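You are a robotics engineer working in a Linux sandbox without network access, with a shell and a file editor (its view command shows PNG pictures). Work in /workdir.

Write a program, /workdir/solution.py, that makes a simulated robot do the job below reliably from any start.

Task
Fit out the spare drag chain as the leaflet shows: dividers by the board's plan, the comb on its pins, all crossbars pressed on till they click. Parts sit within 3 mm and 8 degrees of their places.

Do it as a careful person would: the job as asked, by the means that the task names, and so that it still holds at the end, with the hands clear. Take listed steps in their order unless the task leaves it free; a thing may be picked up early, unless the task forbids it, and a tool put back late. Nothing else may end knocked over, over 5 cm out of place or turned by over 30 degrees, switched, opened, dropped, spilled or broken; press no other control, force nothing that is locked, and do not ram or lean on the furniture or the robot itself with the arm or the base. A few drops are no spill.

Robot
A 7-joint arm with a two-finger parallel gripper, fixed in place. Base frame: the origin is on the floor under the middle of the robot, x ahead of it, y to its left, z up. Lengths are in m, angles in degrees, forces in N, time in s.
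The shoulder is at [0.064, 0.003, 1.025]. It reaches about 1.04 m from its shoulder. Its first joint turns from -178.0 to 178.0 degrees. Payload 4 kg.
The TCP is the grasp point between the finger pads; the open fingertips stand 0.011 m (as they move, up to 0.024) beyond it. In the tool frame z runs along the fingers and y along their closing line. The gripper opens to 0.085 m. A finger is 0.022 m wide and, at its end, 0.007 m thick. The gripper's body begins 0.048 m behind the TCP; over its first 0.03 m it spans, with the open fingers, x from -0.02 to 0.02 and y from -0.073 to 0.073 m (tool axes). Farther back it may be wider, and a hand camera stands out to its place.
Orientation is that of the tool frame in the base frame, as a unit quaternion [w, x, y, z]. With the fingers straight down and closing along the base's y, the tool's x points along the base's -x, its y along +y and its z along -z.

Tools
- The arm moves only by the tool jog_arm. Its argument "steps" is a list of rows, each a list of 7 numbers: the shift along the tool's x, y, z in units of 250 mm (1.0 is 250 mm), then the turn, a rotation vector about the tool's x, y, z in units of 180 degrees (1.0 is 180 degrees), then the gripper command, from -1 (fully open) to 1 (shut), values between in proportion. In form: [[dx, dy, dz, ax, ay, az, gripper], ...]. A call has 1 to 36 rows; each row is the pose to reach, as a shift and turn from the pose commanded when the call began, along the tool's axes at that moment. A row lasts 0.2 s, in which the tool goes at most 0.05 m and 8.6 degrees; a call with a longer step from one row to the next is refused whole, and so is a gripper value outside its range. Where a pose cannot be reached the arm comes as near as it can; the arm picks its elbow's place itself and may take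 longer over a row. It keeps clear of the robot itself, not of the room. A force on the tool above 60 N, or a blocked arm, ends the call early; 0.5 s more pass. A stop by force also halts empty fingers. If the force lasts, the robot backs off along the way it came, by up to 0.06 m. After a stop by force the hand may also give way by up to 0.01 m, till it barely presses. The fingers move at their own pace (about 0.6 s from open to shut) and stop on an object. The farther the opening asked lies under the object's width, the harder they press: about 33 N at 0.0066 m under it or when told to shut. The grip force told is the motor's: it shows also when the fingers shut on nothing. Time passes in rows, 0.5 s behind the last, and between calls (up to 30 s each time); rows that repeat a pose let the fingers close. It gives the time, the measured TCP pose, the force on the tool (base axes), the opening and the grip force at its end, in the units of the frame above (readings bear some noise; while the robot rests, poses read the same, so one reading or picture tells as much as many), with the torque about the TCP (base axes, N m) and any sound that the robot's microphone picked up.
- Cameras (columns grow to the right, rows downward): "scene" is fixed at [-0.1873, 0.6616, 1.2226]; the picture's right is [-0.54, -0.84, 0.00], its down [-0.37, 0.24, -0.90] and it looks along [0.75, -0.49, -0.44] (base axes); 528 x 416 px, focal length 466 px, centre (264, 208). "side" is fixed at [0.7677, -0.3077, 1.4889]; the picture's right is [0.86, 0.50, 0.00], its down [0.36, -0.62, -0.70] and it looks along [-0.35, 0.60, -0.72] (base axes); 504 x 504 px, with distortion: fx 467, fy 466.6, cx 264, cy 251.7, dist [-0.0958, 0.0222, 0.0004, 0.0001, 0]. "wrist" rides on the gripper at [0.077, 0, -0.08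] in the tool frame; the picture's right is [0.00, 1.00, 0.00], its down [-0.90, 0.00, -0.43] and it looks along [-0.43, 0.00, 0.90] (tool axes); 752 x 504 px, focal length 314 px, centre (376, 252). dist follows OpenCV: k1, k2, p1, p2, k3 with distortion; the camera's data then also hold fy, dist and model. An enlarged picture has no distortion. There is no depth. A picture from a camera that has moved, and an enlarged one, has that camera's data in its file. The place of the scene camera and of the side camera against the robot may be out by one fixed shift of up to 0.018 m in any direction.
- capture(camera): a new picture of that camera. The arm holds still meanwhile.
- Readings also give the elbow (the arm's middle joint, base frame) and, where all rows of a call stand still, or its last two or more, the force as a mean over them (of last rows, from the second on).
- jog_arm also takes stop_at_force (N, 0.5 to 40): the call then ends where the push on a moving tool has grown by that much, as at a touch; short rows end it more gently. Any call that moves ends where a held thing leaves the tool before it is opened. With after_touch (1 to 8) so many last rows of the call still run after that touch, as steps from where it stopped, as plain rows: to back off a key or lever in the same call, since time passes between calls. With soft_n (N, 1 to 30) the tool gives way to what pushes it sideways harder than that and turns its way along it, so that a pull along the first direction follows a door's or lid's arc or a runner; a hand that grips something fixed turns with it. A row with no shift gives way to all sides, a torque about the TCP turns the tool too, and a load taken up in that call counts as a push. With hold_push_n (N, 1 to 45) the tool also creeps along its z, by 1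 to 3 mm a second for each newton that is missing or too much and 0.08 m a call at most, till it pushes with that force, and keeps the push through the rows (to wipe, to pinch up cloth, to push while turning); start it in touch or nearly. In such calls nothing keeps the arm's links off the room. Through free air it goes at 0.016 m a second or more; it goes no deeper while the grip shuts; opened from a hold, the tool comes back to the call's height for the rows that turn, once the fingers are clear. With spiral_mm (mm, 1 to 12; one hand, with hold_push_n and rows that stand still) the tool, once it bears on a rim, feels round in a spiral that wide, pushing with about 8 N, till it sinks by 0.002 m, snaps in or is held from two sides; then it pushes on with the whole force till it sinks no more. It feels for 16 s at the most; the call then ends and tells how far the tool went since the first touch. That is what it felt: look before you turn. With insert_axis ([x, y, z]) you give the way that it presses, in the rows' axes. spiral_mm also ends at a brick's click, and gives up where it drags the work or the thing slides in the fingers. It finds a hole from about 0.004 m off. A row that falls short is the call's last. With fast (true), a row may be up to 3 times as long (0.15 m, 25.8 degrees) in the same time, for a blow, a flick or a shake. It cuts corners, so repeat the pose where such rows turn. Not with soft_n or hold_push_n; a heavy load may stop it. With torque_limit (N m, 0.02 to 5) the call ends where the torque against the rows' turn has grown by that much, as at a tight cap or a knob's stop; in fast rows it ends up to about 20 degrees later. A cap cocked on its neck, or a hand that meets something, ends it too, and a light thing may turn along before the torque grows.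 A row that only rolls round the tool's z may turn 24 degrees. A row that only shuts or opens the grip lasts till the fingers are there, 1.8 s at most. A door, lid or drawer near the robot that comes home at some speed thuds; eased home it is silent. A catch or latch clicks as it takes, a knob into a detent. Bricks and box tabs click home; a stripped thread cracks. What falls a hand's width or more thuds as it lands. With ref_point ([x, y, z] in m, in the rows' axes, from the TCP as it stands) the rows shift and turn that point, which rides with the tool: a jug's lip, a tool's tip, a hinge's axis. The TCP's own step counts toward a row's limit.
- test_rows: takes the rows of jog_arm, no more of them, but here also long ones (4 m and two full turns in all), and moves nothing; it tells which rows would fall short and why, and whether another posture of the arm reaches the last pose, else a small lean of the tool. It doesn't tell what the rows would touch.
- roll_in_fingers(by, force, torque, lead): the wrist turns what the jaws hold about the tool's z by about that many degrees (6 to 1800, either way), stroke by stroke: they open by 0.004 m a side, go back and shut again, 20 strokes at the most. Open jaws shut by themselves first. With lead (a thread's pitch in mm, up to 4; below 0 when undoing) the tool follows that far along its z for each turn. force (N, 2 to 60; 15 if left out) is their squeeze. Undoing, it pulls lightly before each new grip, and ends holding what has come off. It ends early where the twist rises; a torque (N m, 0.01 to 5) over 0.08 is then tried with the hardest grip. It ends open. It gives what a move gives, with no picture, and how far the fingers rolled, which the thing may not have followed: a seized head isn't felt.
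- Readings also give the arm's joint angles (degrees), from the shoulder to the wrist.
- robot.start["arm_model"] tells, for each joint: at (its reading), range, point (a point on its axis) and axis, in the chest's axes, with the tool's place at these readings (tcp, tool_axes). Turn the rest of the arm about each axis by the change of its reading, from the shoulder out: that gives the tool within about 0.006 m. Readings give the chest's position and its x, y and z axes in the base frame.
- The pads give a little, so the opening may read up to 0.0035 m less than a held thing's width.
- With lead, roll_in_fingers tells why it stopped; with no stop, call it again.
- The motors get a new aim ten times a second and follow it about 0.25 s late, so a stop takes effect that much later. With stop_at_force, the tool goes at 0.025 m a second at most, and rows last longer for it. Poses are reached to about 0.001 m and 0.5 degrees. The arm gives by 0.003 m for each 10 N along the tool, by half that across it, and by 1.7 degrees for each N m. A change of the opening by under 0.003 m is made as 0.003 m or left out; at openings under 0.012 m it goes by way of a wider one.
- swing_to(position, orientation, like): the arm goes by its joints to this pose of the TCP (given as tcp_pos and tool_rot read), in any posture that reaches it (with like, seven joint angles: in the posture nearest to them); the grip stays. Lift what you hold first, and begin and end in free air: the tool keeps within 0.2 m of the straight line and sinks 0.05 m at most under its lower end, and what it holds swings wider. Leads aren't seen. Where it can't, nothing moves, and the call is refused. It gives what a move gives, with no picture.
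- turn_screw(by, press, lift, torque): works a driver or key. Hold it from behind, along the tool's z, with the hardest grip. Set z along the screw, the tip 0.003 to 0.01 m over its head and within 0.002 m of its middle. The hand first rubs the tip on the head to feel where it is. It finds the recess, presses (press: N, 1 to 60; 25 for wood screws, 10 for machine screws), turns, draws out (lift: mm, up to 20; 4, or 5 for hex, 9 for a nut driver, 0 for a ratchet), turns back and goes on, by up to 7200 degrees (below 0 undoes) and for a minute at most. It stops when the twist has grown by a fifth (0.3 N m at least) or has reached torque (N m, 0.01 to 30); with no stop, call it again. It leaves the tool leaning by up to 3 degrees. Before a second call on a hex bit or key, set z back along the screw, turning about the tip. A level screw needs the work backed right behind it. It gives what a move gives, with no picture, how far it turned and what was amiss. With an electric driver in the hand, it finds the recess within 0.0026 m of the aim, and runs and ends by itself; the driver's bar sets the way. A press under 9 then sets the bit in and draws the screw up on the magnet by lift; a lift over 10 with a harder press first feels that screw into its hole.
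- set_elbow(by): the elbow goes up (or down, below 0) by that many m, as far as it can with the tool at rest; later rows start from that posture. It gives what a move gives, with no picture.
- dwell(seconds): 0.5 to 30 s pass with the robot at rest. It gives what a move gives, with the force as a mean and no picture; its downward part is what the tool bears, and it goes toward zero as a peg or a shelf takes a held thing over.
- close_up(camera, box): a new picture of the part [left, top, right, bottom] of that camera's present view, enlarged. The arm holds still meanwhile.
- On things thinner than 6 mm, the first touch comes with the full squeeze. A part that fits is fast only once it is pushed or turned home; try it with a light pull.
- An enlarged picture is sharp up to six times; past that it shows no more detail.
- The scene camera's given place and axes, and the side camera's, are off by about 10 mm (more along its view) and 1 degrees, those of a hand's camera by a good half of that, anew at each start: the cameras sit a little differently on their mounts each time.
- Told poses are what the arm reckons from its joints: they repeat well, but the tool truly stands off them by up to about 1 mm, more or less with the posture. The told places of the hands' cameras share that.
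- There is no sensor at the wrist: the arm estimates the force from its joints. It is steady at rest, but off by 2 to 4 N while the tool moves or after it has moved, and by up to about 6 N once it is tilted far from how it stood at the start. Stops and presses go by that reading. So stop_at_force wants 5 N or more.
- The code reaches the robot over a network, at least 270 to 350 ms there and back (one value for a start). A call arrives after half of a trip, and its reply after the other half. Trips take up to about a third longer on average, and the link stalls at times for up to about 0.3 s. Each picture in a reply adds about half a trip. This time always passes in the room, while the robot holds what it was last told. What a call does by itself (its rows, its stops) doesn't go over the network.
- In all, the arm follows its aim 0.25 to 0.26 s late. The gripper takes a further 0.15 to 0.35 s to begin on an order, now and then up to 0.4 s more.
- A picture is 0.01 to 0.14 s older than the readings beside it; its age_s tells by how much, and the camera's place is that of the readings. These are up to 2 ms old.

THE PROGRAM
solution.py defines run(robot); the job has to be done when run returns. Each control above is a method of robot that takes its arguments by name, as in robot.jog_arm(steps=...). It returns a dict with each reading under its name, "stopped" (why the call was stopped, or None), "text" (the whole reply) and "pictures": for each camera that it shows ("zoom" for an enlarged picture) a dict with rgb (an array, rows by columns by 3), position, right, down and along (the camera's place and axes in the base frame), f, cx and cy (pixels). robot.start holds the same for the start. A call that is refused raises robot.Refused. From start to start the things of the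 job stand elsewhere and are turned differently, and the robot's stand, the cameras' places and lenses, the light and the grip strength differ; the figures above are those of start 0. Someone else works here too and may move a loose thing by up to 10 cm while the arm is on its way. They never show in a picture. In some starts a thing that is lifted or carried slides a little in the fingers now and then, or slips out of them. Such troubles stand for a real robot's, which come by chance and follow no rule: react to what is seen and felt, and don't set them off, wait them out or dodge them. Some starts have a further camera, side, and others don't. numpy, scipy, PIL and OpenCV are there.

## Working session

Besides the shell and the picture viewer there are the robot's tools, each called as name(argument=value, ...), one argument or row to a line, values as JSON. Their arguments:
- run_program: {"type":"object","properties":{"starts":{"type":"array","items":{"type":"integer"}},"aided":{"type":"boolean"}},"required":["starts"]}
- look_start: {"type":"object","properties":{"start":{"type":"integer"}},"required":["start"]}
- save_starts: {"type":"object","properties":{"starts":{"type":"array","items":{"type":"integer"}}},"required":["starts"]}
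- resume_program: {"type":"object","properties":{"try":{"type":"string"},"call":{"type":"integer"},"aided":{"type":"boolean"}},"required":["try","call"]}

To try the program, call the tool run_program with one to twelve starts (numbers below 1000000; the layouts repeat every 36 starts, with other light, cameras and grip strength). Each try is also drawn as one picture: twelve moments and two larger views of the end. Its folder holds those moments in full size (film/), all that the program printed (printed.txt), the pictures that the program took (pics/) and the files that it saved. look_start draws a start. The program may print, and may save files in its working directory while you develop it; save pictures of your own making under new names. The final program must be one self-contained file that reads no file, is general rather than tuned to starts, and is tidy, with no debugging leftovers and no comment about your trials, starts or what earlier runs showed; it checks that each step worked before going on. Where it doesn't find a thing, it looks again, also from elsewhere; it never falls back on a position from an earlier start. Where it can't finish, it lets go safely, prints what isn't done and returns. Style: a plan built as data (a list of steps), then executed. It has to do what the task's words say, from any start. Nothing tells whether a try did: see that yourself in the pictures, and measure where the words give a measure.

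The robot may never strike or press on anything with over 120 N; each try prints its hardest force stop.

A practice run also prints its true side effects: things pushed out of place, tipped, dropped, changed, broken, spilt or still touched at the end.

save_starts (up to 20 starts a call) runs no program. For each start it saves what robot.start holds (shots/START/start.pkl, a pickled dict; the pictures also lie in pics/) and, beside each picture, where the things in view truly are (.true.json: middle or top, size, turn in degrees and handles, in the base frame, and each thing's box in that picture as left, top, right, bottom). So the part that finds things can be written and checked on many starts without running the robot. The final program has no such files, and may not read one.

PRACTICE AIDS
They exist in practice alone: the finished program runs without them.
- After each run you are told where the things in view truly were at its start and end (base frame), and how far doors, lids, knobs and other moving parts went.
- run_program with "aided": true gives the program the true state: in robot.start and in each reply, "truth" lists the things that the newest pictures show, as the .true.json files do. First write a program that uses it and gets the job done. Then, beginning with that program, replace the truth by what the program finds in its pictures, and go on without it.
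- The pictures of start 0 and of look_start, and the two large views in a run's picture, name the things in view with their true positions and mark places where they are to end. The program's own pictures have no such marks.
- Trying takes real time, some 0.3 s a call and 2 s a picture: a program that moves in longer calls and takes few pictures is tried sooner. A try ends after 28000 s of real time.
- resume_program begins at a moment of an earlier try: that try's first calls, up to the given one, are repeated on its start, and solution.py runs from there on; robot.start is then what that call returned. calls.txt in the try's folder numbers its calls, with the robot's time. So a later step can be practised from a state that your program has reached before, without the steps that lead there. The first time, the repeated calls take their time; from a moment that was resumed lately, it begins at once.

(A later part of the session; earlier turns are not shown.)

```bash
cd /workdir && sed -n 1000,1390p solution.py
```

```text
    def check_hold(self):
        """Notice if the held part has gone; it will be looked for under the hand."""
        if self.held and self.arm.width < min(0.5 * self.grasp.width, 2 * self.held.kind.half.min() - 2):
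            part, self.held = self.held, None
            pose = self.arm.tool @ self.grasp.tool.inv()
            part.pose, part.stray = Pose((*pose.p[:2], self.kit.p[2] + FLOOR_Z), pose.R), True
            raise Trouble(f'a {part.kind.name} slipped out of the fingers')

    def picture(self, target=None, radius=None):
        """From where the hand stands: all that it sees, or enlarged to `radius` round the target."""
        whole = self.start_view
        middle, half = whole.size / 2, whole.size / 2
        if target is not None:
            seen = (self.arm.tool @ self.eye @ self.mount).inv()(target)
            half = half * np.clip(radius * whole.f / seen[2] / half[1], 1 / 6, 1)
            middle = np.clip(whole.centre + whole.f * seen[:2] / seen[2], half, whole.size - half)
        reply = self.robot.close_up(camera='wrist', box=[*(middle - half).tolist(), *(middle + half).tolist()])
        width = max(self.arm.width, 0.0)
        return View(reply['pictures']['zoom'], self.mount, fingers(width, width).at(self.arm.tool), self.gains)

    def viewpoint(self, target, distance, sight, heading):
        """The tool pose from which the target is seen along `sight`, well above the fingertips."""
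        line = self.eye.R @ unit(vec(0, -0.22, 1))
        R = turn('z', self.arm.bearing(target) + heading) @ DOWN
        for wanted in (-UP, sight):
            R = spin(turn_onto(R @ line, wanted)) @ R
        return Pose(target - distance * sight - R @ self.eye.p, R)

    def look(self, target, distance, slant, radius=None, heading=None):
        """Picture the target from above, moved aside by `slant` times the distance if the arm can."""
        heading = self.arm.heading(self.arm.aim) if heading is None else heading
        outward = turn('z', self.arm.bearing(target))[:, 0]
        options = []
        for side, inward, farther in product(range(-120, 121, 15), (0, 0.2, 0.4, 0.7, -0.2, -0.4), (0, 40)):
            tool = self.viewpoint(target, distance + farther, unit(inward * outward - slant - UP), side)
            strain = self.arm.strain(tool)
            if strain < 0.9:
                options.append((3 * strain ** 2 + 5 * abs(inward) + abs(side - heading) / 100 + farther / 40, tool))
        solids = self.obstacles()
        for _, tool in sorted(options, key=lambda option: option[0]):
            if self.clearance(tool, solids, 0, FULL_OPENING) > 15:
                self.travel(tool)
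                return self.picture(target, radius) if radius else self.picture()
        raise Trouble('there is no place to look from')

    def two_views(self, part, radius):
        """Close pictures of a part from either side, a little toward its ends.

        A stray is seen from where least hides it, and from other sides after each failure."""
        pose, solids = part.pose, self.obstacles(part)
        skin, aside = part.kind.solid(pose).surface(5.0), self.kit.R[:, 1]
        first = azimuth(pose.R[:, 0]) + 25 * part.failures * part.stray
        slants = [turn('z', first + yaw) @ vec(0.2, 0.33, 0) for yaw in (0, 60, 120)]
        pairs = [(bias * aside + slant, bias * aside - slant) for bias, slant in product((0, 0.2, -0.2), slants)]

        def hidden(pair):
            return round(max(solids.hide(skin, pose.p + 190 * unit(UP + slant)).mean() for slant in pair) / 0.15)

        pair = min(pairs, key=hidden) if part.stray else pairs[0]
        eye = self.arm.tool(self.eye.p) - pose.p
        return [self.look(pose.p, 190.0, slant, radius) for slant in sorted(pair, key=lambda slant: -eye @ slant)]

    def spot_board(self, first):
        """Look down from high up, at this bearing and then to its sides, till the board shows."""
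        for offset, pitch in product((0, 40, -40, 80, -80), (-10, -35)):
            self.swing_above(first + offset, pitch)
            view = self.picture()
            height = self.kit.p[2] if self.kit else BENCH_HEIGHT
            score, kit = spot_kit(view, vec(*view.camera.p[:2], height), 500)
            if score > 0.55:
                return kit
        raise Trouble('the board is not to be seen')

    def label_views(self):
        """Pictures of the plan from four sides, and the kit frame as each of them shows it."""
        views, frames = [], []
        outward = turn('z', self.arm.bearing(self.kit.p))[:, 0]
        for u, heading, slant in ((-30, 0, -0.1), (40, 75, 0.1), (110, 0, 0.3), (40, -75, -0.3)):
            views.append(self.look(self.kit((u, -85, 0)), 240.0, slant * outward, 140.0, heading))
            turns = [self.kit @ Pose(R=turn('z', yaw)) for yaw in range(-2, 3)]
            frames.append(match_pattern(views[-1], KIT_PATTERN, (-70, 150, -150, -35), turns, (25, 25), 1.0)[1])
        return views, frames

    def overviews(self, distance, slant, targets):
        return [self.look(self.kit((u, v, 0)), distance, slant * self.kit.R[:, 1], heading=0) for u, v in targets]

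    def locate_board(self, bearing):
        """Fit the kit frame, and the hand camera's mount with it, to pictures of the labels.

        Gives the close and the wide pictures."""
        for _ in range(3):
            self.kit = self.spot_board(bearing)
            close, frames = self.label_views()
            kit, mount, shares = fit_labels(close, frames, self.mount)
            if np.median(shares) > 0.5:
                self.kit, self.mount = kit, mount
                wide = self.overviews(*WIDE)
                self.kit, self.mount, _ = fit_labels(close + wide, [kit] * len(close + wide), mount)
                self.gains = white_balance(wide, self.kit)
                for view in close + wide:
                    view.gains = self.gains
                return close, wide
        raise Trouble("the board's labels cannot be made out")

    def locate_leaflet(self):
        """Until it is found, the hand keeps out of all the room in which it may stand."""
        for u in (0, 120, -120):
            view = self.look(self.kit((u, 280, 100)), 420.0, -0.6 * self.kit.R[:, 1], heading=0)
            score, leaflet = spot_leaflet(view, self.kit)
            if score > 0.33:
                self.leaflet = leaflet
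                break

    def follow_board(self):
        """See whether the board has moved; if so find it again, and move what it carries with it."""
        before = self.kit
        view = self.look(before((40, -85, 0)), 240.0, np.zeros(3), 140.0)
        kit, _, shares = fit_labels([view], [before], self.mount)
        if shares[0] < 0.4 or np.linalg.norm((kit.p - before.p)[:2]) > 1.5 or misalignment(kit, before) > 0.6:
            self.locate_board(self.arm.bearing(before.p))
            for part in self.others(None):
                if Solids.spanning([(*BOARD, 0, 100)]).at(before).gap(part.pose.p[None]) < 0:
                    part.pose = self.kit @ before.inv() @ part.pose

    def survey(self, kind, views, stray=False):
        """Add the parts of this kind that the views show to the loose ones, unless they are known.

        A stray may be half hidden: it need not fit as well, but has to be borne out from close by."""
        for guesses in spot_parts(kind, views, self.kit, SURROUNDINGS):
            part, known = Part(kind, guesses[0], stray), self.others(None, kind)
            if not is_claimed(part.pose, known, views):
                part.pose, merit = best_fit(kind, guesses, views, self.clutter(part))
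                if (merit > (0.4 if stray else 0.5) and is_solid(kind, part.pose, views)
                        and not is_claimed(part.pose, known, views) and (not stray or self.inspect(part))):
                    self.loose.append(part)

    def search(self, kind):
        """Look over the bench from above, then from either side, till all parts of this kind are known."""
        for sweep in (WIDE, FROM_NEAR_SIDE, FROM_FAR_SIDE):
            views = self.overviews(*sweep)
            for some in [views] + [[view] for view in views]:
                self.survey(kind, some, stray=True)
                if len(self.others(None, kind)) >= kind.count:
                    return

    def measure(self, part, views):
        """The best fit near where the part is thought to be. A stray may be hidden in one of the views.

        A middling fit may be wrongly rolled about the part's length, so other rolls are tried."""
        u, v, _ = self.kit.inv()(part.pose.p)
        others, guesses = self.others(part, part.kind), [part.pose]
        for some in [views] + [[view] for view in views if part.stray]:
            places = spot_parts(part.kind, some, self.kit, (u - 100, u + 100, v - 100, v + 100))
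            guesses += next((place for place in places if not is_claimed(place[0], others, some)), [])
        pose, merit = best_fit(part.kind, guesses, views, self.clutter(part))
        if 0.3 < merit < 0.8:
            guesses = [pose @ Pose(R=turn('x', roll)) for roll in (-90, -60, -30, 30, 60, 90)]
            rolled = best_fit(part.kind, guesses, views, self.clutter(part))
            if rolled[1] > merit + 0.06:
                return rolled
        return pose, merit

    def inspect(self, part):
        """Measure a loose part's pose from close by; False if it is not there."""
        kind, margin = part.kind, 70 if part.stray else 22
        for _ in range(4):
            views = self.two_views(part, kind.half[0] + margin)
            pose, merit = self.measure(part, views)
            if merit < 0.4 or not is_solid(kind, pose, views):
                return False
            shift, part.pose = np.linalg.norm(pose.p - part.pose.p), levelled(kind, pose)
            if shift < 15 and merit > 0.6 and margin == 22:
                if kind is CROSSBAR:
                    self.find_ribs(part, views)
                return True
            margin = 22
        return False

    def find_ribs(self, bar, views):
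        """Turn a crossbar's frame so that z points out of its ribbed face.

        Ribs show poorly in the shade, so the faces of a bar that lies on its side are compared."""
        poses = (bar.pose, bar.pose @ FLIP)
        ribs = [ribs_seen(pose, views) for pose in poses]
        for pose in poses:
            if abs(pose.R[2, 2]) < 0.7 and max(ribs) < 4:
                views = [self.look(pose.p, 190.0, 0.8 * unit(pose.R[:, 2] * (1, 1, 0)), 55.0)]
                ribs = np.maximum(ribs, [ribs_seen(pose, views) for pose in poses])
        bar.pose = poses[np.argmax([seen or FAINTEST_RIBS for seen in ribs])]


# ---------------------------------------------------------------- choosing a move

MAX_LEAN = 62.0             # of the hand when it turns a part over
SEATING_LEAN = 32.0         # of the hand over the chain
MAKESHIFTS = list(product((0, 12, -12, 24, -24), (0, 1, -1, 1.3, -1.3)))      # skews and sides of a grasp
RELAY_COST, TURN_COST, DEAREST = 3.0, 12.0, 90.0
CHAIN_ROOM = Solids.spanning([(*PLATE, 0, 100)])
FREE_PATCHES = ((-125, -85), (215, -80), (225, 10), (235, 90), (260, -90), (-125, -110), (40, -85))


@dataclass(frozen=True)
class Move:
    """A part is gripped so and brought to `goal`, a pose in the base frame, in the seat."""
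    cost: float
    grasp: Grasp = None
    seat: Seat = None
    goal: Pose = None


class Planner(Bench):
    """Weighs grasps and places by the hand's lean, the arm's strain and the firmness of the grip."""

    def effort(self, tool):
        strain = self.arm.strain(tool)
        return (lean_of(tool) / 25) ** 2 + 3 * strain ** 2 if strain < 1 else np.inf

    def backed_off(self, kind, grasp, pose, solids, opening):
        """The grasp, drawn back till the hand is clear with the part at this pose; None if it never is."""
        def is_clear(grasp):
            spare = 1.3 if pad_area(kind, grasp) > 200 else 0.0       # height that a broad hold can do without
            return self.clearance((pose @ grasp.tool).shifted(-spare * UP), solids, grasp.width, opening) > 1.2

        if not is_clear(grasp):
            for step in (16, 8, 4, 2, 1, 0.5):
                trial = grasp.drawn_back(step)
                if pad_area(kind, trial) >= 6 and not is_clear(trial):
                    grasp = trial
            grasp = grasp.drawn_back(0.5)
        return grasp if pad_area(kind, grasp) >= 6 else None

    def best_move(self, part, seats, max_lean, ceiling=DEAREST, makeshift=(), start=None):
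        """The cheapest grasp that works both where the part lies and at one of the (seat, cost) pairs."""
        kind, start = part.kind, start or part.pose
        standing = [other for other in self.others(part, DIVIDER) if abs(other.pose.R[2, 1]) < 0.5]
        solids = self.obstacles(part) + solids_of(standing).grown(vec(0, 4, 4))     # they tip at a touch
        goals = [(seat, self.kit @ seat.pose @ way, cost) for seat, cost in seats for way in kind.ways]
        grasps = [(cost, grasp, start @ grasp.askew @ grasp.tool) for grasp, cost in all_grasps(kind, *makeshift)]
        grasps = [(cost + self.effort(tool), grasp, tool) for cost, grasp, tool in grasps if lean_of(tool) < MAX_LEAN]
        best = Move(ceiling)
        for cost, grasp, tool in sorted(grasps, key=lambda option: option[0]):
            cost += 6 * sum(np.linalg.norm(tool.p - miss.p) < 15 and misalignment(tool, miss) < 20
                            for miss in part.misses)
            grasp = cost < best.cost and self.backed_off(kind, grasp, start @ grasp.askew, solids, grasp.opening)
            if not grasp:
                continue
            least = cost + frailty(kind, grasp)
            for seat, goal, extra in goals:
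                if least + extra < best.cost and -goal.R[2] @ grasp.tool.R[:, 2] > np.cos(np.radians(max_lean)):
                    effort = self.effort(goal @ grasp.tool)
                    final = (least + extra + effort < best.cost
                             and self.backed_off(kind, grasp, goal, solids, grasp.release))
                    if final and cost + extra + effort + frailty(kind, final) < best.cost:
                        best = Move(cost + extra + effort + frailty(kind, final), final, seat, goal)
        return best

    def free_patches(self, part):
        """The two patches of the board that have the most room for the part."""
        solids, reach = solids_of(self.others(part)), part.kind.half[0] + 8
        ring = np.array([turn('z', angle) @ vec(radius, 0, 5)
                         for angle, radius in product(range(0, 360, 20), (0, reach / 2, reach))])
        return sorted(FREE_PATCHES, key=lambda patch: -min(solids.gap(self.kit(ring + (*patch, 0))), 20))[:2]

    def free_holders(self, part):
        solids = solids_of(self.others(part))
        return [seat for seat in HOLDER_SEATS if solids.gap(self.kit((*seat.pose.p[:2], 5))[None]) > 20]

    def on_board(self, part, roll, axis='x'):
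        """Seats on the free patches in which the part is rolled so far about that axis."""
        turns = [turn('z', yaw) @ turn(axis, roll) for yaw in range(0, 360, 30)]
        return [Seat(part.kind, Pose((*patch, part.kind.height(R)), R))
                for patch, R in product(self.free_patches(part), turns)]

    def turning_effort(self, seat):
        """What it will take to pick a part up from this seat for a quarter turn toward upright."""
        pose, efforts = self.kit @ seat.pose, []
        for sign, lean in product((1, -1), (-45, 45)):
            y, z = sign * pose.R[:, 0], spin(lean * pose.R[:, 0]) @ -UP
            if z @ pose.R[:, 2] < 0 or pose.R[2, 2] < -0.7:
                efforts.append(self.effort(Pose(pose.p, np.column_stack([np.cross(y, z), y, z]))))
        return min(efforts)

    def places_for_divider(self, part):
        """A divider is stood in a holder or on the board. One that lies flat is first laid on top of
        a holder, where slanting fingers have room to reach its edges."""
        holders = self.free_holders(part)
        upright = [(seat, RELAY_COST) for seat in holders] + [(seat, 2 * RELAY_COST) for seat in self.on_board(part, 0)]
        places = list(upright)
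        if part.stray:
            places += [(seat, 25.0) for seat in self.on_board(part, 90, 'y')]       # on its edge
            places += [(seat, 45.0) for seat in self.on_board(part, 90, 'x')]       # flat
        for holder in holders if abs(part.pose.R[2, 2]) < 0.9 else []:
            top = Seat(DIVIDER, Pose((*holder.pose.p[:2], HOLDER_Z + DIVIDER.half[1]), ACROSS @ turn('x', 90)))
            ahead = self.best_move(part, upright, MAX_LEAN, 35.0, start=self.kit @ top.pose)
            if ahead.grasp or part.stray:
                places.append((top, RELAY_COST + ahead.cost))
        return places

    def resting_places(self, part):
        """Where to lay the part down, as it lies or a quarter turn nearer to upright, and at what cost.

        Each move that it has had makes the next one without a turn dearer."""
        if part.kind is DIVIDER:
            return self.places_for_divider(part)
        roll, places = 90 * round(angle_between(part.pose.R[:, 2], UP) / 90), []
        for end, short in [(roll, 0)] + [(roll - 90, short) for short in part.kind.short_by if roll]:
            for seat, settled in zip(self.on_board(part, end + short), self.on_board(part, end)):
                ahead = end and end / 90 * TURN_COST + self.turning_effort(settled)
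                places.append((seat, RELAY_COST * (1 + 2 * part.moves * (end == roll)) + short / 12 + ahead))
        return places

    def is_in_chain(self, part):
        return CHAIN_ROOM.at(self.kit).gap(part.pose.p[None]) < 0

    def choose_part(self, seat):
        """Strays come first, above all those in the chain. A seat close by a neighbour needs an
        upright hand, and so a part in easy reach."""
        crowded = solids_of(self.fitted.values()).gap(self.kit(seat.pose.p)[None]) < 25

        def rank(part):
            distance = np.linalg.norm(part.pose.p - self.arm.shoulder)
            return (not self.is_in_chain(part), part.failures // 2, not part.stray,
                    distance if crowded or part.kind is not DIVIDER else -distance)

        return min((part for part in self.loose if part.kind is seat.kind), key=rank, default=None)

    def choose_detour(self, part, places, move=Move(DEAREST)):
        """The best move to one of these places, unless the given one is better."""
        for makeshift in MAKESHIFTS:
            detour = self.best_move(part, places, MAX_LEAN, move.cost, makeshift)
            move = detour if detour.grasp else move
            if move.grasp and pad_area(part.kind, move.grasp) >= 35:
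                break
        return move

    def choose_move(self, part, seat):
        """Straight into the seat, or else to a place from which that is easier."""
        move = Move(DEAREST) if self.suspects else self.best_move(part, [(seat, 0.0)], SEATING_LEAN)
        if not move.grasp or move.cost > 2 * RELAY_COST and (part.stray or not part.laid_out):
            return self.choose_detour(part, self.resting_places(part), move)
        return move

    def choose_neighbour(self, part):
        """The closest part that may be taken out of the way, if one is close enough to hinder the fingers."""
        covered = [seat.pose.p[0] for seat in self.fitted if seat.kind is CROSSBAR]
        movable = [other for other in self.loose if other is not part]
        movable += [self.fitted[seat] for seat in self.fitted if seat.kind is DIVIDER and seat.pose.p[0] not in covered]
        skin = part.kind.solid(part.pose).surface(3.0)
        gaps = {other: solids_of([other]).gap(skin) for other in movable}
        return min((other for other in movable if gaps[other] < 25), key=gaps.get, default=None)

    def shifts_to_room(self, part):
        """The level shifts, along free ways, that give the hand more room round the part; the best first."""
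        skin = part.kind.solid(part.pose).surface(3.0)
        floor = skin[:, 2].min()
        walls = (self.obstacles(part) + self.leaflet_room()).rising_above(floor + 4)
        column = corners(part.pose.p[:1], part.pose.p[1:2], floor + np.arange(2, 50, 8))
        snug, room, gains = min(walls.gap(skin), 0) - 0.7, min(walls.gap(column), 40), []
        for angle in range(0, 360, 15):
            for length in range(4, 64, 4):
                shift = length * (self.kit.R @ turn('z', angle))[:, 0]
                if walls.gap(skin + shift) < snug:
                    break
                gains.append((min(walls.gap(column + shift), 40) - room - length / 10, shift))
        return [shift for gain, shift in sorted(gains, key=lambda option: -option[0]) if gain > 2]

    def choose_drag(self, part):
        """The pose in which the shut fingertips touch the part's top, and the shift that draws it
        into the open; None if there is no such way."""
        skin, solids, tools = part.kind.solid(part.pose).surface(1.5), self.obstacles(part), []
        for du, dv, yaw in product(range(-12, 13, 4), range(-12, 13, 4), range(0, 360, 30)):
            tool = Pose(part.pose.p + self.kit.R @ vec(du, dv, 0), self.kit.R @ turn('z', yaw) @ DOWN)
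            under = skin[np.all(np.abs(tool.inv()(skin)[:, :2]) < (10, 5), axis=1)]
            if len(under):
                touch = under[under[:, 2] > under[:, 2].max() - 0.5].mean(0)
                tool.p[2] = under[:, 2].max() + tip_reach(0)
                tools.append((self.effort(tool) + np.linalg.norm((touch - part.pose.p)[:2]) / 4, tool))
        tools = [tool for cost, tool in sorted(tools, key=lambda option: option[0])
                 if cost < np.inf and self.clearance(tool, solids, 0, 0) > 1.2]
        for shift, tool in product(self.shifts_to_room(part)[:30], tools[:40]):
            if all(self.clearance(tool.shifted(share * shift), solids, 0, 0) > 1.2 for share in (1, 0.5, 0.25, 0.75)):
                return tool, shift
        return None


# ---------------------------------------------------------------- handling the parts

MAX_MOVES = 16              # for one seat
MAX_PRESS = 34.0            # N
MAX_PULL = 25.0             # N
FEEL_ROUND = ((0, 0), (0, 1.8), (0, -1.8), (1.8, 0), (-1.8, 0), (0, 0), (0, 3.6), (0, -3.6), (3.6, 0), (-3.6, 0))
```

```bash
cd /workdir && sed -n 1390,1745p solution.py
```

```text
FEEL_ROUND = ((0, 0), (0, 1.8), (0, -1.8), (1.8, 0), (-1.8, 0), (0, 0), (0, 3.6), (0, -3.6), (3.6, 0), (-3.6, 0))


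def way_out(tool):
    """Upward, in the plane of the pads."""
    return unit(UP - tool.R[2, 1] * tool.R[:, 1])


class Job(Planner):
    """The steps of the job. Each one checks its result and raises Trouble if it cannot get it."""

    def __init__(self, robot):
        super().__init__(robot)
        self.old_clicks = 0     # heard before the present crossbar was taken in hand

    # -- single moves

    def pick(self, part, move):
        arm, kind, grasp = self.arm, part.kind, move.grasp
        tool, height = part.pose @ grasp.askew @ grasp.tool, 2 * kind.height(part.pose.R)
        above = tool.shifted((height + 22) * way_out(tool))
        arm.opening = grasp.opening
        self.travel(above)
        view = self.picture(part.pose.p, kind.half[0] + 15)
        pose, merit = fit_pose(kind, part.pose, [view], self.clutter(part), (1, 1, 0.3, 0.5, 0.5, 1), (2.5, 1.5))
        if merit < 0.3:
            raise Trouble(f'the {kind.name} is no longer where it was')
        shift = (pose.p - part.pose.p) * (1, 1, 0)
        tool = tool.shifted(shift)
        arm.settle_at(tool.shifted((height + 3) * way_out(tool)), 15.0)
        deeper = 0.0 if height > 6 else 3.0 if lean_of(tool) < 12 else 1.2    # right down beside a flat divider
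        arm.go(tool.shifted(-deeper * UP), 5.0, stop_at_force=9)
        reached = np.linalg.norm(arm.tool.p - tool.p) < 2.5 + deeper and arm.tool.p[2] < tool.p[2] + 2.5 - deeper / 2
        if reached:
            arm.set_opening(0.0)
        if not reached or not max(2.0, grasp.width - 3.6) < arm.width < grasp.width + 3.5:
            arm.set_opening(grasp.opening)
            arm.go(above, 15.0)
            part.misses.append(tool)
            raise Trouble(f'the fingers did not get hold of the {kind.name}')
        if deeper:
            tool = tool.shifted((arm.tool.p[2] - tool.p[2]) * UP)
        self.held, self.grasp = part, replace(grasp, tool=(part.pose.shifted(shift) @ grasp.askew).inv() @ tool)
        self.old_clicks = arm.clicks
        if not self.move(arm.aim.shifted(22 * UP), 4.0, stop_at_force=MAX_PULL):
            arm.go(tool, 4.0, stop_at_force=9)
            self.release()
            part.misses.append(tool)
            raise Trouble(f'the {kind.name} is stuck')

    def measure_slide(self):
        """See whether the part, which is held upright, has slid down in the fingers.

        One picture cannot tell a small slide from an error of the outline; the push takes that up."""
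        part, believed = self.held, self.arm.tool @ self.grasp.tool.inv()
        view = self.picture(believed.p, part.kind.half[0] + 14)
        slack = (0.7, 0.7, 20, 0.3, 0.3, 0.3)
        pose, _ = fit_pose(part.kind, believed, [view], self.clutter(part), slack, (8, 5, 3, 2))
        slide = believed.p[2] - pose.p[2]
        if slide > 2.8:
            self.grasp = replace(self.grasp, tool=believed.shifted((1 - slide) * UP).inv() @ self.arm.tool)

    def release(self):
        arm, part = self.arm, self.held
        arm.follow([arm.tool])
        part.pose, self.held = arm.tool @ self.grasp.tool.inv(), None
        arm.set_opening(self.grasp.release)
        arm.go(arm.aim.shifted(40 * way_out(arm.tool)), 12.0)

    def place(self, seat, goal):
        """Lower the held part into the seat, feeling round if it lands on the rim, and let go.

        It is in when it reaches the seat's height, or has sunk well below where it touched before."""
        arm, part, rim = self.arm, self.held, 0.0
        self.travel((goal @ self.grasp.tool).shifted((seat.depth + 14 if seat.depth else 35) * UP))
        for offset in FEEL_ROUND:
            if seat.depth:
                self.measure_slide()
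            tool = (goal @ self.grasp.tool).shifted(self.kit.R @ vec(*offset, 0))
            if seat.depth and abs(arm.width - self.grasp.width) > 4:
                raise Trouble(f'the {part.kind.name} has turned in the fingers')
            clear = arm.settle_at(tool.shifted((seat.depth + 4) * UP), 5.0, stop_at_force=12)
            self.check_hold()
            if clear:
                self.move(tool.shifted(-3.5 * UP), 2.0, pushing=True, stop_at_force=9)
            if not seat.depth or arm.tool.p[2] < tool.p[2] + np.clip(rim - 0.7 * seat.depth - tool.p[2], 3.0, 8.0):
                part.moves = 1 if part.stray else part.moves + 1
                part.stray, part.laid_out, part.misses, part.drags = False, seat.pose.R[2, 2] > 0.8, [], 0
                return self.release()
            rim = max(rim, arm.tool.p[2])
            self.move(tool.shifted((seat.depth + 14) * UP), 10.0)
        raise Trouble(f'the {part.kind.name} does not go into its place')

    def drag(self, part, tool, shift):
        """Press lightly on the part with the shut fingertips and draw it along."""
        arm = self.arm
        arm.opening = 0.0
        self.travel(tool.shifted(45 * UP))
        if arm.settle_at(tool.shifted(4 * UP), 8.0, stop_at_force=9):
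            arm.go(tool.shifted(-6 * UP), 1.5, pushing=True, stop_at_force=7)
            pressed = Pose((*tool.p[:2], arm.tool.p[2] - 2.5), tool.R)
            arm.go(pressed, 1.5, pushing=True)
            arm.go(pressed.shifted(shift), 4.0, pushing=True, stop_at_force=18)
        arm.go(arm.aim.shifted(50 * UP), 10.0)
        part.pose, part.stray, part.drags = part.pose.shifted(shift), True, part.drags + 1

    def stand_in_holder(self):
        self.move(self.arm.aim.shifted(25 * UP), 10.0)
        if self.held.kind is DIVIDER:
            holders = self.free_holders(self.held)
            goals = [(seat, self.kit @ seat.pose @ way) for seat, way in product(holders, DIVIDER.ways)]
            for seat, goal in sorted(goals, key=lambda option: self.effort(option[1] @ self.grasp.tool))[:1]:
                tool, width = goal @ self.grasp.tool, self.grasp.width
                if lean_of(tool) < MAX_LEAN and self.clearance(tool, self.obstacles(), width, width) > 0:
                    self.place(seat, goal)

    def lay_on_board(self):
        part, pose = self.held, self.arm.tool @ self.grasp.tool.inv()
        tool = self.arm.tool.shifted(self.kit((*self.free_patches(part)[0], part.kind.height(pose.R))) - pose.p)
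        self.travel(tool.shifted(25 * UP))
        self.move(tool.shifted(-10 * UP), 4.0, pushing=True, stop_at_force=8)
        self.release()

    def set_down(self):
        """Empty the hand gently: a divider goes into a free holder if it can, all else onto the board."""
        part = self.held
        for way in (self.stand_in_holder, self.lay_on_board, self.release):
            if self.held:
                with suppress(Trouble):
                    way()
                part.stray = True

    def fetch(self, seat):
        """The loose part that is to go into the seat, freshly measured."""
        kind = seat.kind
        for attempt in range(4):
            if attempt:
                self.follow_board()
                self.search(kind)
            part = self.choose_part(seat)
            if part and self.inspect(part):
                return part
            if part:
                self.loose.remove(part)
        raise Trouble(f'no loose {kind.name} is to be seen')

    def sits_in(self, part, seat):
        """A divider that leans by a few degrees goes on tipping, so it is held to a closer limit."""
        goal = self.kit @ seat.pose
        angle = min(misalignment(part.pose, goal @ way) for way in part.kind.ways)
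        return np.linalg.norm(part.pose.p - goal.p) < 2.5 and angle < (4.5 if part.kind is DIVIDER else 6.5)

    def is_seen_in(self, seat):
        part, goal = self.fitted[seat], self.kit @ seat.pose
        part.pose = goal
        views = self.two_views(part, part.kind.half[0] + 15)
        part.pose, merit = fit_pose(part.kind, goal, views, self.clutter(part), (3, 3, 3, 5, 5, 5), (4, 3, 2, 1.2))
        return merit > 0.5 and self.sits_in(part, seat)

    def confirm(self, seat):
        """Look at the part in this seat; unless it sits right, it counts as loose again."""
        if seat in self.fitted and not self.is_seen_in(seat):
            self.fitted[seat].stray = True
            self.loose.append(self.fitted.pop(seat))
        return seat in self.fitted

    def count_in(self, part, seat):
        self.loose.remove(part)
        self.fitted[seat], part.stray = part, False

    def bring(self, part, seat):
        """Make one move with the part toward the seat, or make room for that."""
        move = self.choose_move(part, seat)
        if not move.grasp or len(part.misses) >= 3:
            return self.make_room(part)
        self.pick(part, move)
        self.place(move.seat, move.goal)
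        if move.seat is seat:
            self.count_in(part, seat)

    def lay_aside(self, part):
        """Move a part that is in the way; if it was fitted, its seat is filled again afterwards."""
        if not self.inspect(part):
            raise Trouble(f'the {part.kind.name} is no longer where it was')
        here = self.kit.inv()(part.pose.p)
        move = self.choose_detour(part, [(seat, cost) for seat, cost in self.resting_places(part)
                                         if np.linalg.norm(seat.pose.p - here) > 45])
        if not move.grasp:
            raise Trouble(f'the {part.kind.name} that is in the way cannot be gripped')
        for seat in [seat for seat in self.fitted if self.fitted[seat] is part]:
            self.loose.append(self.fitted.pop(seat))
            self.suspects.append(seat)
        self.pick(part, move)
        self.place(move.seat, move.goal)

    def make_room(self, part):
        """Draw a part out of a tight corner, or else lay its neighbour aside."""
        part.misses = []
        drag = part.drags < 2 and self.choose_drag(part)
        if drag:
            return self.drag(part, *drag)
        part.drags, neighbour = 0, self.choose_neighbour(part)
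        if not neighbour:
            raise Trouble(f'the {part.kind.name} cannot be gripped where it lies')
        self.lay_aside(neighbour)

    def press_on(self, bar):
        """Push a crossbar down with the shut fingertips, harder step by step; gives whether it clicked."""
        arm = self.arm
        top = bar.pose.p + (CROSSBAR.half[2] + tip_reach(0)) * UP
        tools = [Pose(top, self.kit.R @ turn('z', yaw) @ DOWN) for yaw in (0, 90, 180, 270)]
        tool = min((tool for tool in tools if self.clearance(tool, Solids([]), 0, 0) > 0), default=tools[3],
                   key=lambda tool: self.effort(tool) + abs(arm.heading(tool) - arm.heading(arm.aim)) / 200)
        arm.opening = 0.0
        self.travel(tool.shifted(15 * UP))
        arm.settle_at(tool.shifted(4 * UP), 10.0)
        at_rest = arm.force[2]
        for depth in np.arange(8.0, 27.0, 2.5):
            if arm.clicks > self.old_clicks or arm.force[2] - at_rest > MAX_PRESS:
                break
            arm.go(tool.shifted(-depth * UP), 3.0, pushing=True)
        arm.go(tool.shifted(25 * UP), 8.0)
        clicked, self.old_clicks = arm.clicks > self.old_clicks, arm.clicks
        return clicked

    # -- the steps

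    def get_bearings(self):
        """Find the board, the leaflet and the parts; gives the cells of the plan that take a divider."""
        hints = [spot_kit(View(picture), vec(300, 0, BENCH_HEIGHT), 750)
                 for picture in self.robot.start['pictures'].values()]
        score, hint = max(hints, key=lambda hint: hint[0])
        close, wide = self.locate_board(self.arm.bearing(hint((40, -80, 0)) if score > 0.5 else self.arm.tool.p))
        self.loose = [Part(DIVIDER, self.kit @ seat.pose, laid_out=True) for seat in HOLDER_SEATS]
        for kind in (COMB, CROSSBAR):
            self.survey(kind, wide)
        self.locate_leaflet()
        for _ in range(4):
            cells = read_cells(close, self.kit)
            if marked_cells(cells):
                return marked_cells(cells)
            self.uncover([cell for cell in CELLS if cells[cell] is None])
            close, _ = self.label_views()
        raise Trouble("the board's plan cannot be read")

    def uncover(self, cells):
        """Lay aside the part that hides these cells of the plan."""
        points = self.kit([(CELL_U[link], CELL_V[row], 0) for link, row in cells] or [(0, 0, 0)])
        part = min(self.loose, key=lambda part: solids_of([part]).gap(points))
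        if cells and solids_of([part]).gap(points) < 10:
            with suppress(Trouble):
                self.lay_aside(part)
            self.set_down()

    def fit(self, seat):
        """See to it that a part sits right in the seat. After a mishap, what it covers is looked at again."""
        reason = f'the {seat.kind.name} will not sit right'
        covered = [other for other in self.fitted if seat.kind is CROSSBAR and other.kind is DIVIDER
                   and other.pose.p[0] == seat.pose.p[0]]
        for _ in range(MAX_MOVES):
            if self.confirm(seat):
                return
            part = self.fetch(seat)
            if self.sits_in(part, seat):
                return self.count_in(part, seat)
            if self.suspects and not self.is_in_chain(part):
                suspects, self.suspects = self.suspects, []
                for suspect in dict.fromkeys(suspects):
                    self.fit(suspect)
                continue
            try:
                self.bring(part, seat)
            except Trouble as trouble:
                reason = trouble
                print(f'Trying again: {trouble}.')
                part.failures += 1
                self.suspects += covered if part.stray else []
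                self.set_down()
                self.follow_board()
        if not self.confirm(seat):
            raise Trouble(reason)

    def press(self, seat):
        """Press the crossbar in this seat till it clicks; if it will not, lay it in afresh."""
        for _ in range(3):
            bar = self.fitted[seat]
            if self.press_on(bar):
                return
            print('Trying again: the crossbar did not click.')
            self.follow_board()
            self.loose.append(self.fitted.pop(seat))
            bar.stray = True
            with suppress(Trouble):
                if self.inspect(bar):
                    self.bring(bar, seat)
            self.set_down()
            self.fit(seat)
        raise Trouble('the crossbar does not click')

    def check(self, seat):
        """Look at a pressed crossbar once more; if anything was heard to spring open, press it again."""
        if not self.is_seen_in(seat):
            self.follow_board()
            if not self.is_seen_in(seat):
                raise Trouble('a crossbar is not seen to be in its place')
        if self.arm.pops:
            self.press_on(self.fitted[seat])

    def finish(self):
        """Leave the hand empty and well above the work."""
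        with suppress(self.robot.Refused):
            self.set_down()
        self.rise(self.kit.p[2] + 180 if self.kit else SEARCH_HEIGHT)


# ---------------------------------------------------------------- the plan

@dataclass
class Step:
    text: str
    action: object
    seat: Seat


def make_plan(cells):
    """The leaflet's steps, in its order, for the cells that the board's plan marks."""
    dividers = {(link, row): f"divider in link {link + 1}, {('near', 'far')[row]} slot" for link, row in cells}
    plan = [Step(text, Job.fit, SLOT_SEATS[cell]) for cell, text in dividers.items()]
    plan.append(Step('comb on its pins', Job.fit, COMB_SEAT))
    for link, seat in enumerate(NOTCH_SEATS):
        plan += [Step(f'{text}, checked before it is covered', Job.fit, SLOT_SEATS[cell])
                 for cell, text in dividers.items() if cell[0] == link]
        plan.append(Step(f'crossbar laid on link {link + 1}', Job.fit, seat))
        plan.append(Step(f'crossbar of link {link + 1} pressed till it clicks', Job.press, seat))
    plan.append(Step('comb checked', Job.fit, COMB_SEAT))
    plan += [Step(f'crossbar of link {link + 1} checked', Job.check, seat) for link, seat in enumerate(NOTCH_SEATS)]
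    return plan


def run(robot):
    job, plan = Job(robot), None
    try:
        plan = make_plan(job.get_bearings())
        while plan:
            plan[0].action(job, plan[0].seat)
            plan.pop(0)
        print('The drag chain is fitted out.')
    except (Trouble, robot.Refused) as trouble:
        print(f'Stopped: {trouble}. Not done:', '; '.join(step.text for step in plan) if plan else 'everything')
    job.finish()
```

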